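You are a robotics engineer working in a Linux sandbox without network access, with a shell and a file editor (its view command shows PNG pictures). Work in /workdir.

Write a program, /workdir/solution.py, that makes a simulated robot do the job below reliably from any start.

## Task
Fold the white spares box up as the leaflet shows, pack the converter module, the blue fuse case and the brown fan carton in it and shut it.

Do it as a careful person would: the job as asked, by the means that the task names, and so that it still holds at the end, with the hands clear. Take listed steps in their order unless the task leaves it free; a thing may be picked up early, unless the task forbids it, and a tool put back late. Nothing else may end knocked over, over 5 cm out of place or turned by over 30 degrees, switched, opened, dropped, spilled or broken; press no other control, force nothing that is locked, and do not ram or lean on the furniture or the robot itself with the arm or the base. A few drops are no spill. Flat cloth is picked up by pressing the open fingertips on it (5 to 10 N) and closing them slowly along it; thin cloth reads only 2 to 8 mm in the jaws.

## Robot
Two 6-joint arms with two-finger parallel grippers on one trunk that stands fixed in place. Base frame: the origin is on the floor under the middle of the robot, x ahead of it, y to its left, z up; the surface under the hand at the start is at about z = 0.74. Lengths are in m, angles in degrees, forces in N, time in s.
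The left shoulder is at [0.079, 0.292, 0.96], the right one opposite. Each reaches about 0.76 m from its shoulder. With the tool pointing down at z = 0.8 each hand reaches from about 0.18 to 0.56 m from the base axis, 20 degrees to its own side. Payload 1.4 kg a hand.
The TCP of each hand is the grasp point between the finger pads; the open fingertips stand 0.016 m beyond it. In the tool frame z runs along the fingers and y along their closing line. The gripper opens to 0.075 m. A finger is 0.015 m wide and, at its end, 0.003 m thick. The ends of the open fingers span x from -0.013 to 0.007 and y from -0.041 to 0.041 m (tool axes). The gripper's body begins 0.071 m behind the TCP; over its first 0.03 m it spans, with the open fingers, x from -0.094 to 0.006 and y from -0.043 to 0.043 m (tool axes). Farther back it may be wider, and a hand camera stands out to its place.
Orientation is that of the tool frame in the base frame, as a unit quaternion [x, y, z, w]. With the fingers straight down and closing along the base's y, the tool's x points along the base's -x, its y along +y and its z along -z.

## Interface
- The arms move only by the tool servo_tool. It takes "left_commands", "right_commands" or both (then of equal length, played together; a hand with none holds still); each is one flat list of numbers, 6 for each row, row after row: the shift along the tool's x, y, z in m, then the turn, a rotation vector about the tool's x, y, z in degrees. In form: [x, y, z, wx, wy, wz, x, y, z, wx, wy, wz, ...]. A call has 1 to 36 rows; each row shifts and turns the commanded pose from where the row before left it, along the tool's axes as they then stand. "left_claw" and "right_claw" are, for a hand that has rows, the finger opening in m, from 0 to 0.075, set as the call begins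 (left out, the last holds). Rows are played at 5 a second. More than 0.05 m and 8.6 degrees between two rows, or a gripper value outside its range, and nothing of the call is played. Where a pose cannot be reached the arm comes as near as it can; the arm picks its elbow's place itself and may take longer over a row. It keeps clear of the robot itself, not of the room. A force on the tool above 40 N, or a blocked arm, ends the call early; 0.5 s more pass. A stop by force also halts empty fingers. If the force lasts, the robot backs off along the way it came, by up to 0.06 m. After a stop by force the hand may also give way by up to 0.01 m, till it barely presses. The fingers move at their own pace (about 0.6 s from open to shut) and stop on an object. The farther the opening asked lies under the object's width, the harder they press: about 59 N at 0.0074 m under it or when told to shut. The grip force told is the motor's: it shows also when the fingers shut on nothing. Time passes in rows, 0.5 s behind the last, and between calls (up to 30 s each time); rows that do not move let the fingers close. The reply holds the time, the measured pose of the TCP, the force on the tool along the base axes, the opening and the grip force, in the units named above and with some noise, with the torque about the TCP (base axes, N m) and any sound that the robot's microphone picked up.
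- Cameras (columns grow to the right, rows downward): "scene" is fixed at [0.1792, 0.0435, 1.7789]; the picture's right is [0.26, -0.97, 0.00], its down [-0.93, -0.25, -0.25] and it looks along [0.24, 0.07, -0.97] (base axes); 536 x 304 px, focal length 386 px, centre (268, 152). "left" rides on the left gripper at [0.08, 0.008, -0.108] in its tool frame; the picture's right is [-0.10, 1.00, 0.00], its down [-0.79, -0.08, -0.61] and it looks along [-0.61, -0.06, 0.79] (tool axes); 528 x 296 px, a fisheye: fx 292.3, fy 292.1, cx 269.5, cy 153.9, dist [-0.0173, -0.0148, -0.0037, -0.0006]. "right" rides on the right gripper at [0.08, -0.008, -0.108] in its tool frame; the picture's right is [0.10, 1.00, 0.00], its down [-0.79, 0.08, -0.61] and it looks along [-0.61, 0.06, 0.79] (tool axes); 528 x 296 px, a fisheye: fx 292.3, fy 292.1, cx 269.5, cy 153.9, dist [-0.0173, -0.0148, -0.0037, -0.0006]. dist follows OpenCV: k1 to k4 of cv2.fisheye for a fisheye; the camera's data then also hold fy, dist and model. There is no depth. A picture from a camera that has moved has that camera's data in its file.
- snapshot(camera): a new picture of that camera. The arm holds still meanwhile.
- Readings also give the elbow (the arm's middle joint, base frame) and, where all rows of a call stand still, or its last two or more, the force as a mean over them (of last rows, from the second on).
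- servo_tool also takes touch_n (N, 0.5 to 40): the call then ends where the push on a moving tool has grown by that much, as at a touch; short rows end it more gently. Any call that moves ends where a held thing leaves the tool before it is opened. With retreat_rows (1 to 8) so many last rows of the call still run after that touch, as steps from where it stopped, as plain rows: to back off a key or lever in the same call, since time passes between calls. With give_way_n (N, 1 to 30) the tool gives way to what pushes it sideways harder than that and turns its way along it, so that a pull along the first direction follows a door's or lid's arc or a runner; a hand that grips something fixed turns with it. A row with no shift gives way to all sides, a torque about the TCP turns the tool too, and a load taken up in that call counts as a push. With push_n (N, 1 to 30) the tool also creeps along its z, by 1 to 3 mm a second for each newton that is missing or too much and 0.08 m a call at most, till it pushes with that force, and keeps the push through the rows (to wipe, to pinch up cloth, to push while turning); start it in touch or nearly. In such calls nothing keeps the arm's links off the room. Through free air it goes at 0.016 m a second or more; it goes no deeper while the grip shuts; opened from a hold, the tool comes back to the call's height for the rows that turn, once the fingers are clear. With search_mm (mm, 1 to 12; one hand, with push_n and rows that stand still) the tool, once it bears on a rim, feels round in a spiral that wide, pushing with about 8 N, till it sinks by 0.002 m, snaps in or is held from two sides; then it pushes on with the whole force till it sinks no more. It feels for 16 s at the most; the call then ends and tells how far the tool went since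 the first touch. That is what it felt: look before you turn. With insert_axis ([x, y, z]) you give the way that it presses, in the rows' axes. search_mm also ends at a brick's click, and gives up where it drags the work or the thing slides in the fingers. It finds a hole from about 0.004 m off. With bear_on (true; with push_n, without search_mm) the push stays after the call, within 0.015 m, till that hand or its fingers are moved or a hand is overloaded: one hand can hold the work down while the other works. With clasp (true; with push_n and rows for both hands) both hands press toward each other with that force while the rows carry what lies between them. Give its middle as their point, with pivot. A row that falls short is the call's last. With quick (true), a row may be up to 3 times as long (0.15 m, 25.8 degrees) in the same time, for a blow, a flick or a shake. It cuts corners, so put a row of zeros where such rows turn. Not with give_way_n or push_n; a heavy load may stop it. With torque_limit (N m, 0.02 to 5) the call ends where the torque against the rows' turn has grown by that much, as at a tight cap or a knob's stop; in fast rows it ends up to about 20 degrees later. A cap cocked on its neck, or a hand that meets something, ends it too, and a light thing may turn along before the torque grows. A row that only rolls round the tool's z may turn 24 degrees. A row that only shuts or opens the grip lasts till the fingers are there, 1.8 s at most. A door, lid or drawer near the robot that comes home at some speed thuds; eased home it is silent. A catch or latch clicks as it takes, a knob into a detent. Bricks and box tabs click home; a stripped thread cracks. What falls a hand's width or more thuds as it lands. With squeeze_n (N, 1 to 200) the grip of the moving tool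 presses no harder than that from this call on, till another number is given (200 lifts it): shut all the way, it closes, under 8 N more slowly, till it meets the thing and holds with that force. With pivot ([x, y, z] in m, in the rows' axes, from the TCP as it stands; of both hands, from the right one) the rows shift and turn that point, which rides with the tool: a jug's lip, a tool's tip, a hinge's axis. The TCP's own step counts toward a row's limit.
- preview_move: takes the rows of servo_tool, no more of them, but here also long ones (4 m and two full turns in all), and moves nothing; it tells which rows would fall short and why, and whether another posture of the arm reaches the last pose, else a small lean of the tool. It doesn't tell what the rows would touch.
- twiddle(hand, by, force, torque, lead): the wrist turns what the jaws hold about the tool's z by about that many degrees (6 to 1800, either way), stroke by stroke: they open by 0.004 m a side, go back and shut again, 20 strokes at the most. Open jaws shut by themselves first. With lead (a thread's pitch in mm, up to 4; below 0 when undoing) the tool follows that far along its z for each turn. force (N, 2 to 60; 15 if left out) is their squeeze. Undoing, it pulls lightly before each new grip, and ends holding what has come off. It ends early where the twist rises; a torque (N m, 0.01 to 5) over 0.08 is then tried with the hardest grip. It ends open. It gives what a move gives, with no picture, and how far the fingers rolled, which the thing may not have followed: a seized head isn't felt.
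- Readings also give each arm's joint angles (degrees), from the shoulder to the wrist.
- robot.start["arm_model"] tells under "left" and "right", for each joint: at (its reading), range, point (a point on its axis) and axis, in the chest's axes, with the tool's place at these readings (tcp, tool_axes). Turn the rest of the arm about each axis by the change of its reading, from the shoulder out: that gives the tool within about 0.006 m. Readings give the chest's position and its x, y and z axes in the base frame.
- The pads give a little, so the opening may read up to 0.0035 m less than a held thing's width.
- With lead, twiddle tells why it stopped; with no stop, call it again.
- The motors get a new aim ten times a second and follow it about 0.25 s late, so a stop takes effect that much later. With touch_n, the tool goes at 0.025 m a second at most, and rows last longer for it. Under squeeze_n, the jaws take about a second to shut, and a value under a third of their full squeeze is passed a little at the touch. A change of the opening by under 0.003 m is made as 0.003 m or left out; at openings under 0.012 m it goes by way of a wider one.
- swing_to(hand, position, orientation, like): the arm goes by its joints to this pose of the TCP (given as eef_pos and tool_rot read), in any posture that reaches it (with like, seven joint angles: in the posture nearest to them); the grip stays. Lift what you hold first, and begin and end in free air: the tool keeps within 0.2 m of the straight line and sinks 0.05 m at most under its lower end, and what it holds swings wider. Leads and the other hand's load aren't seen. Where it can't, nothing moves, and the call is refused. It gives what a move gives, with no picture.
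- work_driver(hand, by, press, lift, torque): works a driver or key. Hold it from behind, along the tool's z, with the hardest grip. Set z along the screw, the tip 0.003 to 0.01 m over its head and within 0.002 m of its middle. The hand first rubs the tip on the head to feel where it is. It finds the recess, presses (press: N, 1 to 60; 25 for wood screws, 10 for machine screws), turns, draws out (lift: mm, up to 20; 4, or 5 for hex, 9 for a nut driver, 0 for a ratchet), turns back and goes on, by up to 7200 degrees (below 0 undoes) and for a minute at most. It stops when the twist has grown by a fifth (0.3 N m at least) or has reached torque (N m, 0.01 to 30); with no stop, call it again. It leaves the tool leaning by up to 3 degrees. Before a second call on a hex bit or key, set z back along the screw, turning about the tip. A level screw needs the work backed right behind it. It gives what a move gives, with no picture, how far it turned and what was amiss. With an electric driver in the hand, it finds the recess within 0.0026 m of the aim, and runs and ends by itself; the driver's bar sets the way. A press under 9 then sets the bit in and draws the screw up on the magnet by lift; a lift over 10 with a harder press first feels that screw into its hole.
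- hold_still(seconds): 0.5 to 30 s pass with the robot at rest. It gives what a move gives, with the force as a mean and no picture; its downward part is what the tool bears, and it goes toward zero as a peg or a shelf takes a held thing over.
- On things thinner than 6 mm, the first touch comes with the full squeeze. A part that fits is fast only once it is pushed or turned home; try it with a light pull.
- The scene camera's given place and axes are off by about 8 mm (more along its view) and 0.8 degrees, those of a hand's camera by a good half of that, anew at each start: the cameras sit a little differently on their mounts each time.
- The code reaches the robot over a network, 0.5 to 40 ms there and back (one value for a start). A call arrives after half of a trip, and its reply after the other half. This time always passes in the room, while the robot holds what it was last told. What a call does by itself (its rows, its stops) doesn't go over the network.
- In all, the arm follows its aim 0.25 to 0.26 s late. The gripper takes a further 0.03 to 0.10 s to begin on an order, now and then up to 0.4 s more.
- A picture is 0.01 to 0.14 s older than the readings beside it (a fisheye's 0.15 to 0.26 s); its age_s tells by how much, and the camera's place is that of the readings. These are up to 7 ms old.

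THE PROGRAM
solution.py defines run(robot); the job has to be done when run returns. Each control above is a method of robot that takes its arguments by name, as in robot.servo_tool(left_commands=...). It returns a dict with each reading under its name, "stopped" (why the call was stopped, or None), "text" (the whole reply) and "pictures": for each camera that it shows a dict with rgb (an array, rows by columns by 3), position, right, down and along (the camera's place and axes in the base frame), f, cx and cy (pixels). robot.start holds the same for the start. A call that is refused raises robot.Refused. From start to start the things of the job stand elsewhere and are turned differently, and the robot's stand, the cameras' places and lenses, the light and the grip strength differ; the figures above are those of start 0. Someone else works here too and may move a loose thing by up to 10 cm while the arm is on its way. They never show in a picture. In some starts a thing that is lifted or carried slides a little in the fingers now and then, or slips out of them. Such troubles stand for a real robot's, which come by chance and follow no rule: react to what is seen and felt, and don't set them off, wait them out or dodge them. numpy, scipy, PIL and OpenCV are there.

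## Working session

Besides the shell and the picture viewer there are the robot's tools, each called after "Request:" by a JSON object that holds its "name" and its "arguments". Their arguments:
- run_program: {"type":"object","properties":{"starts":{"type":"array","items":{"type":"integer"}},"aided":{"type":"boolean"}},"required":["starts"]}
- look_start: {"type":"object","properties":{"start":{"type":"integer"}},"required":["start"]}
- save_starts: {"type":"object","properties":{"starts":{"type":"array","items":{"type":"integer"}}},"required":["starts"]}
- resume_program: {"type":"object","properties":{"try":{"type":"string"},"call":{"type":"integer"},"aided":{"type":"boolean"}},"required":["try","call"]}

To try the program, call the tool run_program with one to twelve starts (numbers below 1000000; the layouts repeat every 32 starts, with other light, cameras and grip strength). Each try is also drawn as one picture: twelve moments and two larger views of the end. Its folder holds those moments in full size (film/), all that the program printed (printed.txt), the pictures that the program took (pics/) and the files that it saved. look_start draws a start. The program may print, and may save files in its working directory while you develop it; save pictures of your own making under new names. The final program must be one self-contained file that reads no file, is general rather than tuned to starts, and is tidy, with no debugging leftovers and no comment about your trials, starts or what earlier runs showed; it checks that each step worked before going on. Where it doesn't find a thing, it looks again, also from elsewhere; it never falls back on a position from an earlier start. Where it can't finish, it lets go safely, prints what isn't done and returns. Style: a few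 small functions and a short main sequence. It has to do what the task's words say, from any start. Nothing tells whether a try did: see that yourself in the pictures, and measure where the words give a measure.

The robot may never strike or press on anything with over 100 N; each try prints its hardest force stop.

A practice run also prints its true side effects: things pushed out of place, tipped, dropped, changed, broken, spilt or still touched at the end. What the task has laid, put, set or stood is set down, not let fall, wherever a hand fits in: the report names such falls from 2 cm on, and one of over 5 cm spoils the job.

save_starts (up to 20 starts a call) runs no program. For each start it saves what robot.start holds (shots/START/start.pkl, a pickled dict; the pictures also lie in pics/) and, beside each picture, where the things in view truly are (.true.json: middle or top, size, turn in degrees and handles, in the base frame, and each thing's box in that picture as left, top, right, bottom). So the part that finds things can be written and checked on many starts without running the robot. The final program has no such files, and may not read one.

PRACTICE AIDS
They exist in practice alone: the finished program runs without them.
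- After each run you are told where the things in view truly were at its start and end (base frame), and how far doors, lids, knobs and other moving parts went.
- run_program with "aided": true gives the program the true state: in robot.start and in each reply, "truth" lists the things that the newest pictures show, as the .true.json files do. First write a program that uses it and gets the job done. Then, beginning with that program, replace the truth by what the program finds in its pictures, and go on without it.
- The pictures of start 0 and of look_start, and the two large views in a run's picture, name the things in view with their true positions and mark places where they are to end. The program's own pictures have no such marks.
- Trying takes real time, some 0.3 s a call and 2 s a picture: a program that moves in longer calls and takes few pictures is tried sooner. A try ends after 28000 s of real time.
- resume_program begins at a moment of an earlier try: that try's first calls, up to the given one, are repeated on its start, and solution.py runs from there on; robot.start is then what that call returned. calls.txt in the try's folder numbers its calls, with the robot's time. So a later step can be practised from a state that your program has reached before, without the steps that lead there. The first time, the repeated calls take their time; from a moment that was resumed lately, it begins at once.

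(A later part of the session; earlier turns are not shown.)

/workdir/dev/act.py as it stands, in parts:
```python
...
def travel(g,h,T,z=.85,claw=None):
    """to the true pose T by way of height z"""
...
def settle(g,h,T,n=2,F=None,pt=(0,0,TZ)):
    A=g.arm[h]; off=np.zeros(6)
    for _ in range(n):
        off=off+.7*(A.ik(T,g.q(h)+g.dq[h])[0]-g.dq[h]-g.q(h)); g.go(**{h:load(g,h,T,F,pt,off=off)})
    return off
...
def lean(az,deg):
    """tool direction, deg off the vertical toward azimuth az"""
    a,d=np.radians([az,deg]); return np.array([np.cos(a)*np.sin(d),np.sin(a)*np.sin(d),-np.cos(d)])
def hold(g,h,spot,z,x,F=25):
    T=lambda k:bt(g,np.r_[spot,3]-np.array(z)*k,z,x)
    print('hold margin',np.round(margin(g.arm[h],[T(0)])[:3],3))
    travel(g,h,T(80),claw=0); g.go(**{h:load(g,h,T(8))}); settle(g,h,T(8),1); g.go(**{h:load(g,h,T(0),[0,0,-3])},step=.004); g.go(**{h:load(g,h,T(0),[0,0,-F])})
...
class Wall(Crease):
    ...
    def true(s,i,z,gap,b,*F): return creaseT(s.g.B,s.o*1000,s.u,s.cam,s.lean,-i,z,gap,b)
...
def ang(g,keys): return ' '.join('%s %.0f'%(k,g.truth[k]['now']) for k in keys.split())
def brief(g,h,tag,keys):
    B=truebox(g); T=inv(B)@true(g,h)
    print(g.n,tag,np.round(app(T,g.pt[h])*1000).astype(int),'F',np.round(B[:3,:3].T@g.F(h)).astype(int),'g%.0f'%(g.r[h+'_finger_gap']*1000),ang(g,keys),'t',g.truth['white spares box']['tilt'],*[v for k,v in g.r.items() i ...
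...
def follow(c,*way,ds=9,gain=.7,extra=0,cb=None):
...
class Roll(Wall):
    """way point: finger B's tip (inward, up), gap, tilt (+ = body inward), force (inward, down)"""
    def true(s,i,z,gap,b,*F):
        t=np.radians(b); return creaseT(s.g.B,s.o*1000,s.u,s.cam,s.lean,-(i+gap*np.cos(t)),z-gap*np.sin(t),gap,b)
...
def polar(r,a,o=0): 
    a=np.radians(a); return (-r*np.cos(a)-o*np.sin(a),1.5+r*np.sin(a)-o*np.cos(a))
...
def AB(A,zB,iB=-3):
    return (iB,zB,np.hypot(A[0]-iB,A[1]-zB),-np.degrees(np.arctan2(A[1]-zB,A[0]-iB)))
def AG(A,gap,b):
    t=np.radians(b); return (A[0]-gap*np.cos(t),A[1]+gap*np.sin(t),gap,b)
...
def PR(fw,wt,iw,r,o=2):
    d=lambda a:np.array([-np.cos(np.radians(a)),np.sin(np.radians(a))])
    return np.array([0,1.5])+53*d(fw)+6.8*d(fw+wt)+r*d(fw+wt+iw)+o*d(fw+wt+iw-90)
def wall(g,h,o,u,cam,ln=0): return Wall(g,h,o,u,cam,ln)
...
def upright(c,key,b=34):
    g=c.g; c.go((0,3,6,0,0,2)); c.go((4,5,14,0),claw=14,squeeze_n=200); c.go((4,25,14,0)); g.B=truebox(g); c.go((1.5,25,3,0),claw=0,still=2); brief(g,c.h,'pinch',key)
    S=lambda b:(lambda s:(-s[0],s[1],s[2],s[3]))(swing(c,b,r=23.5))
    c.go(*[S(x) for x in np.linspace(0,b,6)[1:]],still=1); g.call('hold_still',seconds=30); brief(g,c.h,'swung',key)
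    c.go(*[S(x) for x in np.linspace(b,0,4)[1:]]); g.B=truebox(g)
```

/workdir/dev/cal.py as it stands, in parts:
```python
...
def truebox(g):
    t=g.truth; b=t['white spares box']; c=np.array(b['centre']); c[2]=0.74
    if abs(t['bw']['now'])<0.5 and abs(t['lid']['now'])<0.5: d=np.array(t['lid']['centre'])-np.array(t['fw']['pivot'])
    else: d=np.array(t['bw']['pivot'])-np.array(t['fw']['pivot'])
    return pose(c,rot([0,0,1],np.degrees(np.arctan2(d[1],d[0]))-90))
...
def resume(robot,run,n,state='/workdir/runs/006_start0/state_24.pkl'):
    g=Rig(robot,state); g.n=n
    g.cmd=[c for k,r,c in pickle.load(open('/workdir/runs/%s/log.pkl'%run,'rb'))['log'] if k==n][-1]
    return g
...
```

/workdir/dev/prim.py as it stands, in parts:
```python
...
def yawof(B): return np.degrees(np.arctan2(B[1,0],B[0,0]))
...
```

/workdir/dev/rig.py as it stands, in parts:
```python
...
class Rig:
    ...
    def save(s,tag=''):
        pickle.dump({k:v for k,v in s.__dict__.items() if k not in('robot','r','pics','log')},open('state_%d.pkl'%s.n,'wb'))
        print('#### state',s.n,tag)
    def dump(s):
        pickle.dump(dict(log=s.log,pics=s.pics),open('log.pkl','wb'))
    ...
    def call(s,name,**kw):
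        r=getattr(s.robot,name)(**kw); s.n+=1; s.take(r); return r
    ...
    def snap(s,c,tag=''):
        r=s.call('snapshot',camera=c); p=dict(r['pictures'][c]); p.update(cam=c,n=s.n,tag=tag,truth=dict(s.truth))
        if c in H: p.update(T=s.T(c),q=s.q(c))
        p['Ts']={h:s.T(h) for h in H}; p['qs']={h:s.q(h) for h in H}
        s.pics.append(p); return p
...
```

Request:
{"name": "resume_program", "arguments": {"try": "055_start0", "call": 53, "aided": true}}

```text
start 0: the program ran to its end; ended at 395 s after 89 calls; force stops 0; side effects: none; picture: runs/058_start0/film.png
truly, at the start (base frame, m): white spares box middle [0.415, 0.133, 0.741], turned -5.0 degrees; converter module middle [0.571, -0.081, 0.749], turned -130.0 degrees; white spares box inside top [0.415, 0.135, 0.743], turned -5.0 degrees; blue fuse case middle [0.406, -0.308, 0.749], turned -120.0 degrees; brown fan carton middle [0.434, -0.145, 0.749], turned 18.0 degrees; white spares box left side middle [0.287, 0.144, 0.741], turned to 0.0 degrees (shut 90.0, open 0.0); white spares box back wall middle [0.424, 0.241, 0.741], turned to -0.0 degrees (shut 90.0, open 0.0); white spares box left back ear middle [0.297, 0.251, 0.741], turned to 0.0 degrees (shut 90.0, open 0.0); white spares box front wall middle [0.406, 0.025, 0.741], turned to -0.0 degrees (shut 90.0, open 0.0); white spares box left front ear middle [0.278, 0.037, 0.741], turned to -0.0 degrees (shut 90.0, open 0.0); white spares box wall top middle [0.403, -0.005, 0.741], turned to -0.0 degrees (shut 90.0, open 0.0); white spares box right side middle [0.543, 0.122, 0.741], turned to 0.0 degrees (shut 90.0, open 0.0); white spares box lid middle [0.433, 0.344, 0.741], turned to 0.0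 degrees (shut 90.0, open 0.0); white spares box left lid wing middle [0.317, 0.357, 0.741], turned to 0.0 degrees (shut 90.0, open 0.0); white spares box right back ear middle [0.552, 0.229, 0.741], turned to 0.0 degrees (shut 90.0, open 0.0); white spares box inner wall middle [0.4, -0.034, 0.741], turned to -0.0 degrees (shut 90.0, open 0.0)
truly, at the end (base frame, m): white spares box middle [0.457, 0.246, 0.741], turned 3.0 degrees; converter module middle [0.571, -0.081, 0.749], turned -130.0 degrees; white spares box inside top [0.457, 0.248, 0.743], turned 3.0 degrees; blue fuse case middle [0.406, -0.308, 0.749], turned -120.0 degrees; brown fan carton middle [0.434, -0.145, 0.749], turned 18.0 degrees; white spares box left side middle [0.346, 0.24, 0.766], turned to 68.9 degrees (shut 90.0, open 0.0); white spares box left front ear middle [0.352, 0.133, 0.766], turned to -0.0 degrees (shut 90.0, open 0.0); white spares box left back ear middle [0.341, 0.348, 0.766], turned to 0.0 degrees (shut 90.0, open 0.0); white spares box front wall middle [0.463, 0.138, 0.742], turned to 0.2 degrees (shut 90.0, open 0.0); white spares box back wall middle [0.452, 0.354, 0.742], turned to 0.0 degrees (shut 90.0, open 0.0); white spares box wall top middle [0.464, 0.108, 0.742], turned to 0.0 degrees (shut 90.0, open 0.0); white spares box inner wall middle [0.466, 0.079, 0.742], turned to 0.0 degrees (shut 90.0, open 0.0); white spares box left lid wing middle [0.329, 0.454, 0.742], turned to 0.2 degrees (shut 90.0, open 0.0); white spares box right side middle [0.585, 0.252, 0.742], turned to 1.2 degrees (shut 90.0, open 0.0); white spares box lid middle [0.447, 0.457, 0.742], turned to -0.0 degrees (shut 90.0, open 0.0); white spares box right front ear middle [0.591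, 0.145, 0.742], turned to 0.5 degrees (shut 90.0, open 0.0)
truly, parts that move: white spares box left side turns from 90 (shut) to 0 (open) degrees: 0 at the start, 0 to 117.1 on the way, 68.9 at the end; white spares box back wall turns from 90 (shut) to 0 (open) degrees: -0 at the start, -0.2 to 1.2 on the way, 0 at the end; white spares box left back ear turns from 90 (shut) to 0 (open) degrees: 0 at the start, 0 to 0.3 on the way, 0 at the end; white spares box front wall turns from 90 (shut) to 0 (open) degrees: -0 at the start, -0 to 0.6 on the way, 0.2 at the end; white spares box left front ear turns from 90 (shut) to 0 (open) degrees: -0 at the start, -0 to -0 on the way, -0 at the end; white spares box wall top turns from 90 (shut) to 0 (open) degrees: -0 at the start, -0.1 to -0 on the way, 0 at the end; white spares box right side turns from 90 (shut) to 0 (open) degrees: 0 at the start, 0 to 6 on the way, 1.2 at the end; white spares box lid turns from 90 (shut) to 0 (open) degrees: 0 at the start, -0.1 to 0.5 on the way, -0 at the end
68 d5 [0.2, 58.6, 0.1, 0] box [424. 240.] -1.0 [-92  -6  11] F [ 1  0 -1] g75 sL 0 t 0
79 d5 [0.1, 59.5, 14.8, 0] box [422. 239.] -1.0 [-93  -5  14] F [ 1 -1  0] g75 sL 15 t 0
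90 d7 [14.9, 65.3, 47.5, 48] box [428. 240.] -0.2 [-101   -5   11] F [ 1  1 -1] g75 sL 21 t 0
101 d9 [21.4, 62.1, 56.1, 47] box [433. 240.] 0.2 [-99  -5  13] F [1 0 0] g75 sL 28 t 0
112 d10 [27.9, 64.6, 61.8, 45] box [441. 241.] 1.0 [-99  -6  12] F [1 0 0] g75 sL 32 t 0
pinched [87.4, 2.6]
#### state 118 
122 pinch [-101   -4   27] F [-2  0  1] g4 sL 81 t 5
124 swung [-103   -2   25] F [-3  0  2] g3 sL 113 t 6
#### state 125 
129 down [-72  -3   0] F [-3 -1 17] g74 sL 66 t 0
130 62 f0 [-70  -2  -1] F [-3 -1 18] g62 sL 76 t 0
131 50 f0 [-78  -1  -2] F [-5  1 17] g49 sL 88 t 0
132 40 f0 [-79  -2  -2] F [-1  0 15] g40 sL 99 t 0
133 32 f0 [-79  -2  -2] F [-4  0 16] g31 sL 108 t 0
134 27 f0 [-79  -2  -2] F [-4  0 16] g26 sL 113 t 0
135 23 f0 [-81  -1  -2] F [-4  0 16] g23 sL 117 t 0
136 held [-80  -1  -2] F [-3  0 16] g23 sL 117 t 0
142 rest [-68  -6  71] F [ 0  0 -1] g75 sL 69 t 0
#### state 142
```

```bash
cd /workdir
cat >> dev/act.py <<'E'
def closing(c,key,d=46,F=25,t=28):
    g=c.g
    c.go((d,12,75,0),claw=75,still=1); c.off=settle(g,c.h,c.true(d,12,75,0),1); c.go((d+3,3,75,0,0,3),step=.005); c.go((d+6,3,75,3,0,F)); brief(g,c.h,'down',key)
    for w,b in((54,5),(52,t*.6),(48,t),(40,t),(34,t),(29,t),(25,t),(22,t)):
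        c.go((d+6,3,w,b,0,F),claw=w,still=1); brief(g,c.h,'%d f%.0f'%(w,g.r[c.h+'_grasp_force']),key)
    g.call('hold_still',seconds=30); brief(g,c.h,'held',key)
    for w,b in((35,t),(50,t),(62,t*.7),(75,5)): c.go((d,3,w,b,0,F*.6),claw=w)
    c.go((d,3,75,0)); c.go((d,75,75,0)); brief(g,c.h,'rest',key); g.B=truebox(g)
E
cat > solution.py <<'E'
import sys; sys.path.insert(0,'/workdir/dev')
from act import *
def run(robot):
    g=resume(robot,'058_start0',125)
    try: main(g)
    finally: g.dump()
def main(g):
    g.snap('scene'); g.B=truebox(g); key='sL'
    c=wall(g,'left',(-101.5,0,0),(-1,0,0),(0,1,0),-10)
    c.go((42,25,75,0),claw=75,squeeze_n=200); g.B=truebox(g); closing(c,key,F=22); g.save()
E
```

```text
(no output)
```

Request:
{"name": "resume_program", "arguments": {"try": "058_start0", "call": 125, "aided": true}}

```text
start 0: the program ran to its end; ended at 396 s after 21 calls; force stops 0; side effects: none; picture: runs/059_start0/film.png
truly, at the start (base frame, m): white spares box middle [0.415, 0.133, 0.741], turned -5.0 degrees; converter module middle [0.571, -0.081, 0.749], turned -130.0 degrees; white spares box inside top [0.415, 0.135, 0.743], turned -5.0 degrees; blue fuse case middle [0.406, -0.308, 0.749], turned -120.0 degrees; brown fan carton middle [0.434, -0.145, 0.749], turned 18.0 degrees; white spares box left side middle [0.287, 0.144, 0.741], turned to 0.0 degrees (shut 90.0, open 0.0); white spares box back wall middle [0.424, 0.241, 0.741], turned to -0.0 degrees (shut 90.0, open 0.0); white spares box left back ear middle [0.297, 0.251, 0.741], turned to 0.0 degrees (shut 90.0, open 0.0); white spares box front wall middle [0.406, 0.025, 0.741], turned to -0.0 degrees (shut 90.0, open 0.0); white spares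 box left front ear middle [0.278, 0.037, 0.741], turned to -0.0 degrees (shut 90.0, open 0.0); white spares box wall top middle [0.403, -0.005, 0.741], turned to -0.0 degrees (shut 90.0, open 0.0); white spares box right side middle [0.543, 0.122, 0.741], turned to 0.0 degrees (shut 90.0, open 0.0); white spares box lid middle [0.433, 0.344, 0.741], turned to 0.0 degrees (shut 90.0, open 0.0); white spares box left lid wing middle [0.317, 0.357, 0.741], turned to 0.0 degrees (shut 90.0, open 0.0); white spares box right back ear middle [0.552, 0.229, 0.741], turned to 0.0 degrees (shut 90.0, open 0.0); white spares box inner wall middle [0.4, -0.034, 0.741], turned to -0.0 degrees (shut 90.0, open 0.0)
truly, at the end (base frame, m): white spares box middle [0.454, 0.245, 0.741], turned 3.0 degrees; converter module middle [0.571, -0.081, 0.749], turned -130.0 degrees; white spares box inside top [0.454, 0.247, 0.743], turned 3.0 degrees; blue fuse case middle [0.406, -0.308, 0.749], turned -120.0 degrees; brown fan carton middle [0.434, -0.145, 0.749], turned 18.0 degrees; white spares box left side middle [0.349, 0.24, 0.768], turned to 81.9 degrees (shut 90.0, open 0.0); white spares box left front ear middle [0.353, 0.133, 0.768], turned to -0.1 degrees (shut 90.0, open 0.0); white spares box left back ear middle [0.344, 0.348, 0.768], turned to -0.1 degrees (shut 90.0, open 0.0); white spares box front wall middle [0.458, 0.137, 0.742], turned to 0.1 degrees (shut 90.0, open 0.0); white spares box back wall middle [0.449, 0.353, 0.742], turned to 0.0 degrees (shut 90.0, open 0.0); white spares box wall top middle [0.46, 0.107, 0.742], turned to -0.0 degrees (shut 90.0, open 0.0); white spares box inner wall middle [0.461, 0.078, 0.742], turned to -0.0 degrees (shut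 90.0, open 0.0); white spares box left lid wing middle [0.327, 0.454, 0.742], turned to 0.2 degrees (shut 90.0, open 0.0); white spares box right side middle [0.582, 0.251, 0.742], turned to 1.2 degrees (shut 90.0, open 0.0); white spares box lid middle [0.444, 0.456, 0.742], turned to -0.0 degrees (shut 90.0, open 0.0); white spares box right front ear middle [0.586, 0.143, 0.742], turned to 0.6 degrees (shut 90.0, open 0.0)
truly, parts that move: white spares box left side turns from 90 (shut) to 0 (open) degrees: 0 at the start, 0 to 138.1 on the way, 81.9 at the end; white spares box back wall turns from 90 (shut) to 0 (open) degrees: -0 at the start, -0.2 to 1.2 on the way, 0 at the end; white spares box left back ear turns from 90 (shut) to 0 (open) degrees: 0 at the start, -7.2 to 0.3 on the way, -0.1 at the end; white spares box front wall turns from 90 (shut) to 0 (open) degrees: -0 at the start, -0.2 to 0.6 on the way, 0.1 at the end; white spares box left front ear turns from 90 (shut) to 0 (open) degrees: -0 at the start, -7.2 to -0 on the way, -0.1 at the end; white spares box wall top turns from 90 (shut) to 0 (open) degrees: -0 at the start, -0.1 to -0 on the way, -0 at the end; white spares box right side turns from 90 (shut) to 0 (open) degrees: 0 at the start, 0 to 6 on the way, 1.2 at the end; white spares box lid turns from 90 (shut) to 0 (open) degrees: 0 at the start, -0.1 to 0.5 on the way, -0 at the end
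131 down [-61  -6  -1] F [-3 -1 20] g74 sL 66 t 0
132 54 f0 [-60  -5  -1] F [-1 -2 20] g54 sL 86 t 0
133 52 f0 [-59  -4  -2] F [-2  1 19] g51 sL 99 t 0
134 48 f0 [-59  -3  -2] F [-2  0 19] g47 sL 110 t 0
135 40 f0 [-59  -3  -2] F [-2 -2 19] g40 sL 119 t 0
136 34 f0 [-60  -3  -2] F [-3  0 18] g33 sL 129 t 0
137 29 f3 [-61  -3  -2] F [ 0 -1 18] g30 sL 136 t 0
138 25 f4 [-65  -3  -2] F [-3  0 17] g26 sL 137 t 0
139 22 f4 [-69  -3  -2] F [-3  0 18] g22 sL 138 t 0
140 held [-69  -3  -2] F [-2  0 18] g22 sL 138 t 0
146 rest [-58  -7  73] F [ 0  1 -2] g75 sL 82 t 0
#### state 146
```

```bash
cd /workdir
cat > solution.py <<'E'
import sys; sys.path.insert(0,'/workdir/dev')
from act import *
def run(robot):
    g=resume(robot,'051_start0',400)
    try: main(g)
    finally: g.dump()
def main(g):
    g.snap('scene'); g.B=truebox(g); h='right'; print(g.B[:3,3],yawof(g.B),ang(g,K))
    hold(g,'left',(-10,35),lean(-90,15),(-1,0,0),22); g.snap('scene'); g.B=truebox(g); print(g.B[:3,3],g.F('left')); g.save()
    c=Roll(g,h,(-10,-81.5,0),(0,-1,0),(-1,0,0),-20); cb=lambda w:brief(g,h,np.round(w[:4]),K)
    travel(g,h,c.true(-128,70,75,-58),claw=75); g.snap(h); c.go((-128,12,75,-58)); c.off=settle(g,h,c.true(-128,12,75,-58),2); c.w=(-128,12,75,-58)
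    follow(c,(-120,4,75,-58),(-102,3,75,-58),cb=cb,ds=5)
    follow(c,(-96,12,75,-58),*[(*polar(92,a,2),75,-58) for a in(20,35,50)],cb=cb); g.call('hold_still',seconds=10)
    follow(c,(*polar(92,15,2),75,-58),(-125,20,75,-58),cb=cb,ds=25); g.save()
    c.go((-125,22,3,-52),claw=0,still=2); c.w=(-125,22,3,-52)
    follow(c,(-105,24,3,-52),*[(*PR(a,14,10,34),3,-52) for a in(20,40,60,75)],cb=cb,ds=10,extra=1); g.save()
    follow(c,AG(PR(84,16,11,34),35,-55),*[AB(PR(*p),z) for p,z in[((88,25,14,34),38),((88,40,14,34),36),((86,52,14,32),34)]],cb=cb,extra=1,ds=10); g.snap(h); g.save()
    g.call('hold_still',seconds=10)
    follow(c,*[AB(PR(*p),z) for p,z in[((82,30,10,32),36),((80,55,12,32),33),((82,70,14,30),30),((84,85,14,27),27),((85,90,20,27),25)]],cb=cb,extra=1,ds=10); g.save()
E
```

```text
(no output)
```

Request:
{"name": "resume_program", "arguments": {"try": "051_start0", "call": 400, "aided": true}}

```text
start 0: the program ran to its end; ended at 918 s after 88 calls; force stops 0; side effects: sp box is still touched; sp box front is still touched; sp box inner is still touched; picture: runs/060_start0/film.png
truly, at the start (base frame, m): white spares box middle [0.415, 0.133, 0.741], turned -5.0 degrees; converter module middle [0.571, -0.081, 0.749], turned -130.0 degrees; white spares box inside top [0.415, 0.135, 0.743], turned -5.0 degrees; blue fuse case middle [0.406, -0.308, 0.749], turned -120.0 degrees; brown fan carton middle [0.434, -0.145, 0.749], turned 18.0 degrees; white spares box left side middle [0.287, 0.144, 0.741], turned to 0.0 degrees (shut 90.0, open 0.0); white spares box back wall middle [0.424, 0.241, 0.741], turned to -0.0 degrees (shut 90.0, open 0.0); white spares box left back ear middle [0.297, 0.251, 0.741],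 turned to 0.0 degrees (shut 90.0, open 0.0); white spares box front wall middle [0.406, 0.025, 0.741], turned to -0.0 degrees (shut 90.0, open 0.0); white spares box left front ear middle [0.278, 0.037, 0.741], turned to -0.0 degrees (shut 90.0, open 0.0); white spares box wall top middle [0.403, -0.005, 0.741], turned to -0.0 degrees (shut 90.0, open 0.0); white spares box right side middle [0.543, 0.122, 0.741], turned to 0.0 degrees (shut 90.0, open 0.0); white spares box lid middle [0.433, 0.344, 0.741], turned to 0.0 degrees (shut 90.0, open 0.0); white spares box left lid wing middle [0.317, 0.357, 0.741], turned to 0.0 degrees (shut 90.0, open 0.0); white spares box right back ear middle [0.552, 0.229, 0.741], turned to 0.0 degrees (shut 90.0, open 0.0); white spares box inner wall middle [0.4, -0.034, 0.741], turned to -0.0 degrees (shut 90.0, open 0.0)
truly, at the end (base frame, m): white spares box middle [0.4, 0.176, 0.741], turned 0.0 degrees; converter module middle [0.571, -0.081, 0.749], turned -130.0 degrees; white spares box inside top [0.4, 0.177, 0.743], turned 0.0 degrees; blue fuse case middle [0.406, -0.308, 0.749], turned -120.0 degrees; brown fan carton middle [0.434, -0.145, 0.749], turned 18.0 degrees; white spares box wall top middle [0.399, 0.098, 0.796], turned to 60.3 degrees (shut 90.0, open 0.0); white spares box inner wall middle [0.4, 0.127, 0.8], turned to 24.0 degrees (shut 90.0, open 0.0); white spares box front wall middle [0.399, 0.095, 0.768], turned to 91.1 degrees (shut 90.0, open 0.0); white spares box back wall middle [0.4, 0.284, 0.741], turned to 0.1 degrees (shut 90.0, open 0.0); white spares box left front ear middle [0.324, 0.102, 0.771], turned to 98.2 degrees (shut 90.0, open 0.0); white spares box left back ear middle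 [0.325, 0.258, 0.771], turned to 83.4 degrees (shut 90.0, open 0.0); white spares box right front ear middle [0.475, 0.101, 0.771], turned to 98.3 degrees (shut 90.0, open 0.0); white spares box right back ear middle [0.475, 0.258, 0.771], turned to 82.3 degrees (shut 90.0, open 0.0); white spares box left side middle [0.295, 0.176, 0.768], turned to 84.0 degrees (shut 90.0, open 0.0); white spares box right side middle [0.504, 0.175, 0.768], turned to 83.9 degrees (shut 90.0, open 0.0); white spares box lid middle [0.401, 0.387, 0.742], turned to -0.1 degrees (shut 90.0, open 0.0)
truly, parts that move: white spares box left side turns from 90 (shut) to 0 (open) degrees: 0 at the start, 0 to 85.5 on the way, 84 at the end; white spares box back wall turns from 90 (shut) to 0 (open) degrees: -0 at the start, -0 to 0.1 on the way, 0.1 at the end; white spares box left back ear turns from 90 (shut) to 0 (open) degrees: 0 at the start, 0 to 83.7 on the way, 83.4 at the end; white spares box front wall turns from 90 (shut) to 0 (open) degrees: -0 at the start, -0.2 to 91.1 on the way, 91.1 at the end; white spares box left front ear turns from 90 (shut) to 0 (open) degrees: -0 at the start, -0 to 98.6 on the way, 98.2 at the end; white spares box wall top turns from 90 (shut) to 0 (open) degrees: -0 at the start, -0 to 60.3 on the way, 60.3 at the end; white spares box right side turns from 90 (shut) to 0 (open) degrees: 0 at the start, 0 to 83.9 on the way, 83.9 at the end; white spares box lid turns from 90 (shut) to 0 (open) degrees: 0 at the start, -0.1 to 0 on the way, -0.1 at the end
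L 85 efR 84
hold margin [55.871  0.07   0.123]
[0.4   0.176 0.74 ] [-0.2 -0.4 21.3]
#### state 409 
417 [-120.    4.   75.  -58.] [  -5 -203    4] F [ 0 -1  2] g75 fw -0 wt 4 iw 7 sL 85 sR 84 efL 85 efR 84 t 0
421 [-102.    3.   75.  -58.] [  -5 -186    3] F [-1 -1  1] g75 fw 1 wt 6 iw 8 sL 85 sR 84 efL 85 efR 84 t 0
422 [-96.  12.  75. -58.] [  -4 -182    7] F [ 0  0 -1] g75 fw 2 wt 7 iw 9 sL 85 sR 84 efL 85 efR 84 t 0
425 [-87.  31.  75. -58.] [  -4 -172   29] F [-1 -3  1] g75 fw 10 wt 11 iw 13 sL 85 sR 84 efL 85 efR 84 t 0
428 [-77.  53.  75. -58.] [  -3 -160   54] F [ 0  0 -2] g75 fw 24 wt 13 iw 15 sL 85 sR 84 efL 85 efR 84 t 0
431 [-61.  71.  75. -58.] [  -4 -144   73] F [ 0 -3 -2] g75 fw 38 wt 13 iw 15 sL 85 sR 84 efL 85 efR 84 t 0
434 [-89.  23.  75. -58.] [  -4 -165   31] F [1 0 1] g75 fw 19 wt 7 iw 9 sL 85 sR 84 efL 85 efR 84 t 0
436 [-125.   20.   75.  -58.] [  -4 -206   22] F [ 1  0 -1] g75 fw 19 wt 7 iw 9 sL 85 sR 84 efL 85 efR 84 t 0
#### state 436 
440 [-105.   24.    3.  -52.] [  -4 -189   25] F [0 0 0] g0 fw 19 wt 7 iw 9 sL 85 sR 84 efL 85 efR 84 t 0
444 [-81.  46.   3. -52.] [  -4 -165   45] F [ 0 -1  1] g0 fw 26 wt 8 iw 10 sL 85 sR 84 efL 85 efR 84 t 0
448 [-61.  71.   3. -52.] [  -5 -145   70] F [ 0  0 -2] g0 fw 41 wt 10 iw 12 sL 85 sR 84 efL 85 efR 84 t 0
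452 [-34.  88.   3. -52.] [  -4 -115   92] F [ 1 -2  0] g0 fw 61 wt 11 iw 13 sL 85 sR 84 efL 85 efR 84 t 0
456 [-10.  93.   3. -52.] [ -3 -92  96] F [ 0 -2 -2] g0 fw 74 wt 11 iw 13 sL 84 sR 83 efL 87 efR 87 t 0
#### state 456 
460 [-14.  65.  35. -55.] [ -4 -97  66] F [ 1 -1  1] g35 fw 83 wt 11 iw 13 sL 84 sR 83 efL 88 efR 88 t 0
464 [ -3.  38.  56. -66.] [ -5 -86  40] F [-1 -2  1] g56 fw 90 wt 11 iw 13 sL 84 sR 83 efL 91 efR 91 t 0
467 [ -3.  36.  56. -56.] [ -4 -83  42] F [-1 -2  1] g56 fw 91 wt 18 iw 20 sL 84 sR 83 efL 92 efR 92 t 0
469 [ -3.  34.  52. -53.] [ -3 -82  42] F [-2 -1  5] g52 fw 91 wt 21 iw 22 sL 84 sR 83 efL 92 efR 92 t 0
#### state 470 
476 [ -3.  36.  54. -76.] [ -7 -91  27] F [ 0 -2  0] g55 fw 86 wt 12 iw 12 sL 84 sR 83 efL 89 efR 89 t 0
480 [ -3.  33.  51. -61.] [ -3 -84  39] F [-1 -3  2] g52 fw 91 wt 17 iw 16 sL 84 sR 83 efL 91 efR 92 t 0
483 [ -3.  30.  47. -50.] [ -2 -81  41] F [-1 -3  6] g47 fw 91 wt 28 iw 22 sL 84 sR 83 efL 96 efR 95 t 0
486 [ -3.  27.  43. -43.] [ -2 -80  36] F [-3 -2  8] g43 fw 91 wt 44 iw 23 sL 84 sR 83 efL 98 efR 96 t 0
488 [ -3.  25.  40. -38.] [ -2 -82  31] F [-1  0  7] g41 fw 91 wt 60 iw 24 sL 84 sR 84 efL 98 efR 98 t 0
#### state 488
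```

```bash
cd /workdir && cat > solution.py <<'E'
import sys; sys.path.insert(0,'/workdir/dev')
from act import *
def run(robot):
    g=resume(robot,'060_start0',488)
    try: main(g)
    finally: g.dump()
def main(g):
    g.snap('scene'); g.B=truebox(g); h='right'
    c=Roll(g,h,(-10,-81.5,0),(0,-1,0),(-1,0,0),-20); cb=lambda w:brief(g,h,np.round(w[:4]),K)
    c.w=AB(PR(85,90,20,27),25); c.off=g.arm[h].ik(g.cmd[h],g.q(h))[0]-(g.arm[h].ik(c.true(*c.w),g.q(h))[0]-g.dq[h]); print(c.off)
    follow(c,AB((25,52),25,-12),AB((22,48),22,-14),cb=cb,extra=1); g.call('hold_still',seconds=20); cb(c.w); g.snap(h); g.save()
    follow(c,AB((22,42),22,-12),AB((22,36),20,-10),AB((20,30),18,-6),AB((16,25),16,-4),AB((12,22),16,-3),AB((9,21),17,-3),cb=cb,extra=1); g.snap(h); g.save()
E
```

```text
(no output)
```

Request:
{"name": "resume_program", "arguments": {"try": "060_start0", "call": 488, "aided": true}}

```text
start 0: the program ran to its end; ended at 954 s after 20 calls; force stops 0; side effects: sp box front is still touched; sp box inner is still touched; picture: runs/061_start0/film.png
truly, at the start (base frame, m): white spares box middle [0.415, 0.133, 0.741], turned -5.0 degrees; converter module middle [0.571, -0.081, 0.749], turned -130.0 degrees; white spares box inside top [0.415, 0.135, 0.743], turned -5.0 degrees; blue fuse case middle [0.406, -0.308, 0.749], turned -120.0 degrees; brown fan carton middle [0.434, -0.145, 0.749], turned 18.0 degrees; white spares box left side middle [0.287, 0.144, 0.741], turned to 0.0 degrees (shut 90.0, open 0.0); white spares box back wall middle [0.424, 0.241, 0.741], turned to -0.0 degrees (shut 90.0, open 0.0); white spares box left back ear middle [0.297, 0.251, 0.741], turned to 0.0 degrees (shut 90.0, open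 0.0); white spares box front wall middle [0.406, 0.025, 0.741], turned to -0.0 degrees (shut 90.0, open 0.0); white spares box left front ear middle [0.278, 0.037, 0.741], turned to -0.0 degrees (shut 90.0, open 0.0); white spares box wall top middle [0.403, -0.005, 0.741], turned to -0.0 degrees (shut 90.0, open 0.0); white spares box right side middle [0.543, 0.122, 0.741], turned to 0.0 degrees (shut 90.0, open 0.0); white spares box lid middle [0.433, 0.344, 0.741], turned to 0.0 degrees (shut 90.0, open 0.0); white spares box left lid wing middle [0.317, 0.357, 0.741], turned to 0.0 degrees (shut 90.0, open 0.0); white spares box right back ear middle [0.552, 0.229, 0.741], turned to 0.0 degrees (shut 90.0, open 0.0); white spares box inner wall middle [0.4, -0.034, 0.741], turned to -0.0 degrees (shut 90.0, open 0.0)
truly, at the end (base frame, m): white spares box middle [0.4, 0.16, 0.741], turned -2.0 degrees; converter module middle [0.571, -0.081, 0.749], turned -130.0 degrees; white spares box inside top [0.4, 0.162, 0.743], turned -2.0 degrees; blue fuse case middle [0.406, -0.308, 0.749], turned -120.0 degrees; brown fan carton middle [0.434, -0.145, 0.749], turned 18.0 degrees; white spares box front wall middle [0.397, 0.078, 0.768], turned to 88.9 degrees (shut 90.0, open 0.0); white spares box inner wall middle [0.397, 0.093, 0.77], turned to 65.1 degrees (shut 90.0, open 0.0); white spares box wall top middle [0.397, 0.081, 0.794], turned to 95.4 degrees (shut 90.0, open 0.0); white spares box back wall middle [0.404, 0.268, 0.741], turned to 0.0 degrees (shut 90.0, open 0.0); white spares box left front ear middle [0.325, 0.084, 0.768], turned to 89.5 degrees (shut 90.0, open 0.0); white spares box left back ear middle [0.33, 0.244, 0.768], turned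 to 83.3 degrees (shut 90.0, open 0.0); white spares box right back ear middle [0.475, 0.24, 0.768], turned to 82.2 degrees (shut 90.0, open 0.0); white spares box left side middle [0.298, 0.164, 0.768], turned to 90.0 degrees (shut 90.0, open 0.0); white spares box right side middle [0.501, 0.157, 0.768], turned to 90.0 degrees (shut 90.0, open 0.0); white spares box lid middle [0.407, 0.371, 0.741], turned to -0.0 degrees (shut 90.0, open 0.0); white spares box left lid wing middle [0.29, 0.379, 0.742], turned to 0.1 degrees (shut 90.0, open 0.0)
truly, parts that move: white spares box left side turns from 90 (shut) to 0 (open) degrees: 0 at the start, 0 to 90 on the way, 90 at the end; white spares box back wall turns from 90 (shut) to 0 (open) degrees: -0 at the start, -0.8 to 0.1 on the way, 0 at the end; white spares box left back ear turns from 90 (shut) to 0 (open) degrees: 0 at the start, 0 to 83.5 on the way, 83.3 at the end; white spares box front wall turns from 90 (shut) to 0 (open) degrees: -0 at the start, -0 to 91.1 on the way, 88.9 at the end; white spares box left front ear turns from 90 (shut) to 0 (open) degrees: -0 at the start, -0 to 98.6 on the way, 89.5 at the end; white spares box wall top turns from 90 (shut) to 0 (open) degrees: -0 at the start, -0 to 97.3 on the way, 95.4 at the end; white spares box right side turns from 90 (shut) to 0 (open) degrees: 0 at the start, 0 to 90 on the way, 90 at the end; white spares box lid turns from 90 (shut) to 0 (open) degrees: 0 at the start, -0.2 to 0.1 on the way, -0 at the end
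[ 0.2627  2.5934  1.017   4.9091  3.7538 -0.8449]
491 [-12.  25.  46. -36.] [ -1 -90  29] F [0 1 6] g46 fw 88 wt 64 iw 24 sL 84 sR 84 efL 95 efR 94 t 0
493 [-14.  22.  44. -36.] [ -2 -94  26] F [0 2 5] g46 fw 83 wt 74 iw 24 sL 86 sR 86 efL 89 efR 89 t 0
494 [-14.  22.  44. -36.] [ -2 -94  25] F [0 3 6] g46 fw 82 wt 78 iw 23 sL 87 sR 87 efL 89 efR 89 t 0
#### state 495 
497 [-12.  22.  39. -30.] [ -3 -93  27] F [-1  1  8] g40 fw 81 wt 86 iw 23 sL 90 sR 90 efL 89 efR 89 t 0
499 [-10.  20.  36. -27.] [ -4 -90  29] F [-3 -2 12] g36 fw 81 wt 86 iw 26 sL 90 sR 90 efL 89 efR 89 t 0
STOP stopped in row 1 (right hand): the held thing left the tool; the commanded pose is now the []
501 [ -6.  18.  29. -25.] [ -2 -81  12] F [0 0 0] g29 fw 89 wt 96 iw 53 sL 90 sR 90 efL 90 efR 89 t 0
503 [ -4.  16.  22. -24.] [ -5 -83   9] F [0 4 8] g23 fw 89 wt 97 iw 62 sL 90 sR 90 efL 90 efR 89 t 0
505 [ -3.  16.  16. -22.] [ -5 -81  12] F [-3 -1  8] g21 fw 89 wt 97 iw 63 sL 90 sR 90 efL 90 efR 89 t 0
507 [ -3.  17.  13. -18.] [ -6 -77  14] F [-1 -1  6] g20 fw 89 wt 96 iw 65 sL 90 sR 90 efL 90 efR 89 t 0
#### state 508
```

```bash
cd /workdir
cat > solution.py <<'E'
import sys; sys.path.insert(0,'/workdir/dev')
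from act import *
def run(robot):
    g=resume(robot,'061_start0',508)
    try: main(g)
    finally: g.dump()
def main(g):
    g.snap('scene'); g.B=truebox(g); h='right'
    c=Roll(g,h,(-10,-81.5,0),(0,-1,0),(-1,0,0),-20); cb=lambda w:brief(g,h,np.round(w[:4]),K)
    c.go((-3,16,20,-10)); cb((0,)); c.go((-3,16,20,0)); cb((0,))
    for w in(17,14,11,8):
        c.go((-3,16,w,0),claw=w,still=2); cb((w,g.r['right_grasp_force'])); print(g.r['text'][-150:] if 'lick' in g.r['text'] else '')
    g.save(); c.go((-10,16,40,0),claw=40,still=2); cb((0,)); c.go((-10,85,40,0)); cb((0,)); g.snap(h); g.save()
E
```

```text
(no output)
```

Request:
{"name": "resume_program", "arguments": {"try": "061_start0", "call": 508, "aided": true}}

```text
start 0: the program ran to its end; ended at 964 s after 10 calls; force stops 0; side effects: none; picture: runs/062_start0/film.png
truly, at the start (base frame, m): white spares box middle [0.415, 0.133, 0.741], turned -5.0 degrees; converter module middle [0.571, -0.081, 0.749], turned -130.0 degrees; white spares box inside top [0.415, 0.135, 0.743], turned -5.0 degrees; blue fuse case middle [0.406, -0.308, 0.749], turned -120.0 degrees; brown fan carton middle [0.434, -0.145, 0.749], turned 18.0 degrees; white spares box left side middle [0.287, 0.144, 0.741], turned to 0.0 degrees (shut 90.0, open 0.0); white spares box back wall middle [0.424, 0.241, 0.741], turned to -0.0 degrees (shut 90.0, open 0.0); white spares box left back ear middle [0.297, 0.251, 0.741], turned to 0.0 degrees (shut 90.0, open 0.0); white spares box front wall middle [0.406, 0.025, 0.741], turned to -0.0 degrees (shut 90.0, open 0.0); white spares box left front ear middle [0.278, 0.037, 0.741], turned to -0.0 degrees (shut 90.0, open 0.0); white spares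 box wall top middle [0.403, -0.005, 0.741], turned to -0.0 degrees (shut 90.0, open 0.0); white spares box right side middle [0.543, 0.122, 0.741], turned to 0.0 degrees (shut 90.0, open 0.0); white spares box lid middle [0.433, 0.344, 0.741], turned to 0.0 degrees (shut 90.0, open 0.0); white spares box left lid wing middle [0.317, 0.357, 0.741], turned to 0.0 degrees (shut 90.0, open 0.0); white spares box right back ear middle [0.552, 0.229, 0.741], turned to 0.0 degrees (shut 90.0, open 0.0); white spares box inner wall middle [0.4, -0.034, 0.741], turned to -0.0 degrees (shut 90.0, open 0.0)
truly, at the end (base frame, m): white spares box middle [0.399, 0.151, 0.742], turned -2.0 degrees; converter module middle [0.571, -0.081, 0.749], turned -130.0 degrees; white spares box inside top [0.399, 0.152, 0.743], turned -2.0 degrees; blue fuse case middle [0.406, -0.308, 0.749], turned -120.0 degrees; brown fan carton middle [0.434, -0.145, 0.749], turned 18.0 degrees; white spares box inner wall middle [0.396, 0.063, 0.801], turned to 47.4 degrees (shut 90.0, open 0.0); white spares box back wall middle [0.403, 0.259, 0.742], turned to -0.1 degrees (shut 90.0, open 0.0); white spares box wall top middle [0.395, 0.038, 0.787], turned to 56.0 degrees (shut 90.0, open 0.0); white spares box left back ear middle [0.328, 0.235, 0.77], turned to 83.2 degrees (shut 90.0, open 0.0); white spares box front wall middle [0.395, 0.053, 0.763], turned to 52.5 degrees (shut 90.0, open 0.0); white spares box right back ear middle [0.476, 0.23, 0.77], turned to 82.2 degrees (shut 90.0, open 0.0); white spares box left front ear middle [0.322, 0.073, 0.77], turned to 85.0 degrees (shut 90.0, open 0.0); white spares box right front ear middle [0.47, 0.067, 0.77], turned to 84.5 degrees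 (shut 90.0, open 0.0); white spares box left side middle [0.295, 0.155, 0.768], turned to 85.5 degrees (shut 90.0, open 0.0); white spares box right side middle [0.502, 0.147, 0.768], turned to 85.6 degrees (shut 90.0, open 0.0); white spares box lid middle [0.407, 0.362, 0.741], turned to 0.1 degrees (shut 90.0, open 0.0)
truly, parts that move: white spares box left side turns from 90 (shut) to 0 (open) degrees: 0 at the start, 0 to 90 on the way, 85.5 at the end; white spares box back wall turns from 90 (shut) to 0 (open) degrees: -0 at the start, -0.8 to 2.5 on the way, -0.1 at the end; white spares box left back ear turns from 90 (shut) to 0 (open) degrees: 0 at the start, 0 to 83.4 on the way, 83.2 at the end; white spares box front wall turns from 90 (shut) to 0 (open) degrees: -0 at the start, -0 to 91.1 on the way, 52.5 at the end; white spares box left front ear turns from 90 (shut) to 0 (open) degrees: -0 at the start, -0 to 98.3 on the way, 85 at the end; white spares box wall top turns from 90 (shut) to 0 (open) degrees: -0 at the start, -0 to 97.3 on the way, 56 at the end; white spares box right side turns from 90 (shut) to 0 (open) degrees: 0 at the start, 0 to 90 on the way, 85.6 at the end; white spares box lid turns from 90 (shut) to 0 (open) degrees: 0 at the start, -0.2 to 0.1 on the way, 0.1 at the end
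510 [0] [ -6 -80  19] F [-2 -4  2] g20 fw 89 wt 94 iw 66 sL 90 sR 90 efL 90 efR 90 t 1
511 [0] [ -9 -82  26] F [-1 -2  4] g19 fw 89 wt 94 iw 67 sL 90 sR 90 efL 90 efR 90 t 2
512 [17. 20.] [ -8 -80  24] F [0 0 2] g19 fw 89 wt 93 iw 68 sL 90 sR 90 efL 90 efR 90 t 2

513 [14. 33.] [ -8 -80  23] F [1 0 3] g19 fw 89 wt 92 iw 69 sL 90 sR 90 efL 90 efR 90 t 1

514 [11. 35.] [ -8 -80  24] F [ 0 -1  3] g16 fw 89 wt 83 iw 83 sL 89 sR 89 efL 90 efR 90 t 1

515 [ 8. 59.] [ -7 -79  24] F [0 0 4] g13 fw 89 wt 75 iw 95 sL 89 sR 89 efL 90 efR 90 t 2

#### state 515 
516 [0] [ -6 -89  21] F [-2 -2  1] g41 fw 87 wt 73 iw 70 sL 89 sR 89 efL 89 efR 89 t 0
517 [0] [ -5 -88  76] F [0 0 0] g41 fw 52 wt 56 iw 47 sL 86 sR 86 efL 85 efR 84 t 0
#### state 518
```

```bash
cd /workdir && cat > solution.py <<'E'
import sys; sys.path.insert(0,'/workdir/dev')
from act import *
def run(robot):
    g=resume(robot,'061_start0',508)
    try: main(g)
    finally: g.dump()
def main(g):
    g.snap('scene'); g.B=truebox(g); h='right'
    c=Roll(g,h,(-10,-81.5,0),(0,-1,0),(-1,0,0),-20); cb=lambda w:brief(g,h,np.round(w[:4]),K)
    c.go((-3,12,34,-10),claw=34); cb((0,)); c.w=(-3,12,34,-10); follow(c,(-3,8,34,0),extra=1,cb=cb)
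    for w in(28,22,17,13,9,5):
        c.go((-3,8,w,0),claw=w,still=2); cb((w,g.r['right_grasp_force'])); print(g.r['text'][-150:] if 'lick' in g.r['text'] else '',end='')
    g.save()
    for w in(11,14,18):
        c.go((-3,8,w,0),claw=w,still=2); cb((w,g.r['right_grasp_force'])); print(g.r['text'][-150:] if 'lick' in g.r['text'] else '',end='')
    c.go((-10,12,40,0),claw=40,still=2); cb((0,)); c.go((-10,85,40,0)); cb((0,)); g.snap(h); g.save()
E
```

```text
(no output)
```

Request:
{"name": "resume_program", "arguments": {"try": "061_start0", "call": 508, "aided": true}}

```text
start 0: the program ran to its end; ended at 971 s after 17 calls; force stops 0; side effects: none; picture: runs/063_start0/film.png
truly, at the start (base frame, m): white spares box middle [0.415, 0.133, 0.741], turned -5.0 degrees; converter module middle [0.571, -0.081, 0.749], turned -130.0 degrees; white spares box inside top [0.415, 0.135, 0.743], turned -5.0 degrees; blue fuse case middle [0.406, -0.308, 0.749], turned -120.0 degrees; brown fan carton middle [0.434, -0.145, 0.749], turned 18.0 degrees; white spares box left side middle [0.287, 0.144, 0.741], turned to 0.0 degrees (shut 90.0, open 0.0); white spares box back wall middle [0.424, 0.241, 0.741], turned to -0.0 degrees (shut 90.0, open 0.0); white spares box left back ear middle [0.297, 0.251, 0.741], turned to 0.0 degrees (shut 90.0, open 0.0); white spares box front wall middle [0.406, 0.025, 0.741], turned to -0.0 degrees (shut 90.0, open 0.0); white spares box left front ear middle [0.278, 0.037, 0.741], turned to -0.0 degrees (shut 90.0, open 0.0); white spares box wall top middle [0.403, -0.005, 0.741], turned to -0.0 degrees (shut 90.0, open 0.0); white spares box right side middle [0.543, 0.122, 0.741], turned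 to 0.0 degrees (shut 90.0, open 0.0); white spares box lid middle [0.433, 0.344, 0.741], turned to 0.0 degrees (shut 90.0, open 0.0); white spares box left lid wing middle [0.317, 0.357, 0.741], turned to 0.0 degrees (shut 90.0, open 0.0); white spares box right back ear middle [0.552, 0.229, 0.741], turned to 0.0 degrees (shut 90.0, open 0.0); white spares box inner wall middle [0.4, -0.034, 0.741], turned to -0.0 degrees (shut 90.0, open 0.0)
truly, at the end (base frame, m): white spares box middle [0.405, 0.162, 0.741], turned -2.0 degrees; converter module middle [0.571, -0.081, 0.749], turned -130.0 degrees; white spares box inside top [0.405, 0.164, 0.743], turned -2.0 degrees; blue fuse case middle [0.406, -0.308, 0.749], turned -120.0 degrees; brown fan carton middle [0.434, -0.145, 0.749], turned 18.0 degrees; white spares box wall top middle [0.402, 0.084, 0.796], turned to 69.9 degrees (shut 90.0, open 0.0); white spares box back wall middle [0.41, 0.27, 0.741], turned to -0.0 degrees (shut 90.0, open 0.0); white spares box left back ear middle [0.335, 0.247, 0.769], turned to 83.0 degrees (shut 90.0, open 0.0); white spares box inner wall middle [0.403, 0.088, 0.771], turned to 106.5 degrees (shut 90.0, open 0.0); white spares box front wall middle [0.402, 0.08, 0.768], turned to 89.6 degrees (shut 90.0, open 0.0); white spares box left front ear middle [0.329, 0.087, 0.769], turned to 89.7 degrees (shut 90.0, open 0.0); white spares box right back ear middle [0.482, 0.241, 0.769], turned to 82.0 degrees (shut 90.0, open 0.0); white spares box left side middle [0.303, 0.166, 0.768], turned to 88.3 degrees (shut 90.0, open 0.0); white spares box right side middle [0.508, 0.158, 0.768], turned to 88.3 degrees (shut 90.0, open 0.0); white spares box lid middle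 [0.414, 0.373, 0.741], turned to -0.0 degrees (shut 90.0, open 0.0); white spares box left lid wing middle [0.296, 0.381, 0.742], turned to 0.2 degrees (shut 90.0, open 0.0)
truly, parts that move: white spares box left side turns from 90 (shut) to 0 (open) degrees: 0 at the start, 0 to 90 on the way, 88.3 at the end; white spares box back wall turns from 90 (shut) to 0 (open) degrees: -0 at the start, -0.3 to 0.2 on the way, -0 at the end; white spares box left back ear turns from 90 (shut) to 0 (open) degrees: 0 at the start, 0 to 83.3 on the way, 83 at the end; white spares box front wall turns from 90 (shut) to 0 (open) degrees: -0 at the start, -0 to 90 on the way, 89.6 at the end; white spares box left front ear turns from 90 (shut) to 0 (open) degrees: -0 at the start, -0 to 89.7 on the way, 89.7 at the end; white spares box wall top turns from 90 (shut) to 0 (open) degrees: -0 at the start, -0 to 96.4 on the way, 69.9 at the end; white spares box right side turns from 90 (shut) to 0 (open) degrees: 0 at the start, 0 to 90 on the way, 88.3 at the end; white spares box lid turns from 90 (shut) to 0 (open) degrees: 0 at the start, 0 to 0.1 on the way, -0 at the end
510 [0] [ -6 -82   9] F [-2 -3  0] g35 fw 88 wt 93 iw 55 sL 90 sR 90 efL 90 efR -0 t 0
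513 [-3.  8. 34.  0.] [ -9 -83  11] F [-1 -2  1] g35 fw 88 wt 94 iw 56 sL 90 sR 90 efL 90 efR -0 t 0
514 [28.  1.] [ -9 -83  11] F [2 2 2] g27 fw 90 wt 96 iw 61 sL 90 sR 90 efL 90 efR -0 t 0
515 [22.  9.] [ -9 -82  11] F [1 1 3] g23 fw 89 wt 90 iw 72 sL 89 sR 89 efL 90 efR -0 t 0
516 [17. 18.] [ -9 -81  12] F [ 0 -1  3] g19 fw 90 wt 81 iw 85 sL 89 sR 89 efL 90 efR -0 t 0
517 [13. 22.] [ -8 -81  12] F [ 0 -1  3] g16 fw 90 wt 74 iw 96 sL 88 sR 88 efL 90 efR -0 t 0
STOP stopped in row 3 (right hand): the held thing left the tool; the commanded pose is now the []
518 [ 9. 16.] [ -8 -80  12] F [2 2 3] g12 fw 90 wt 70 iw 105 sL 88 sR 88 efL 90 efR -0 t 0
519 [ 5. 35.] [ -8 -80  12] F [2 3 2] g9 fw 90 wt 69 iw 111 sL 88 sR 88 efL 90 efR -0 t 0
#### state 519 
520 [11.  8.] [ -8 -81  12] F [-2 -4  1] g11 fw 90 wt 70 iw 107 sL 88 sR 88 efL 90 efR -0 t 0
521 [14.  0.] [ -8 -81  11] F [-1 -2  0] g14 fw 90 wt 70 iw 107 sL 88 sR 88 efL 90 efR -0 t 0
522 [18.  0.] [ -7 -82  10] F [-2 -4  0] g18 fw 90 wt 70 iw 106 sL 88 sR 88 efL 90 efR -0 t 0
523 [0] [ -6 -88  15] F [-2 -3  0] g40 fw 90 wt 70 iw 106 sL 88 sR 88 efL 90 efR -0 t 0
524 [0] [ -7 -89  80] F [-1 -2 -1] g40 fw 90 wt 70 iw 106 sL 88 sR 88 efL 90 efR -0 t 0
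#### state 525
```

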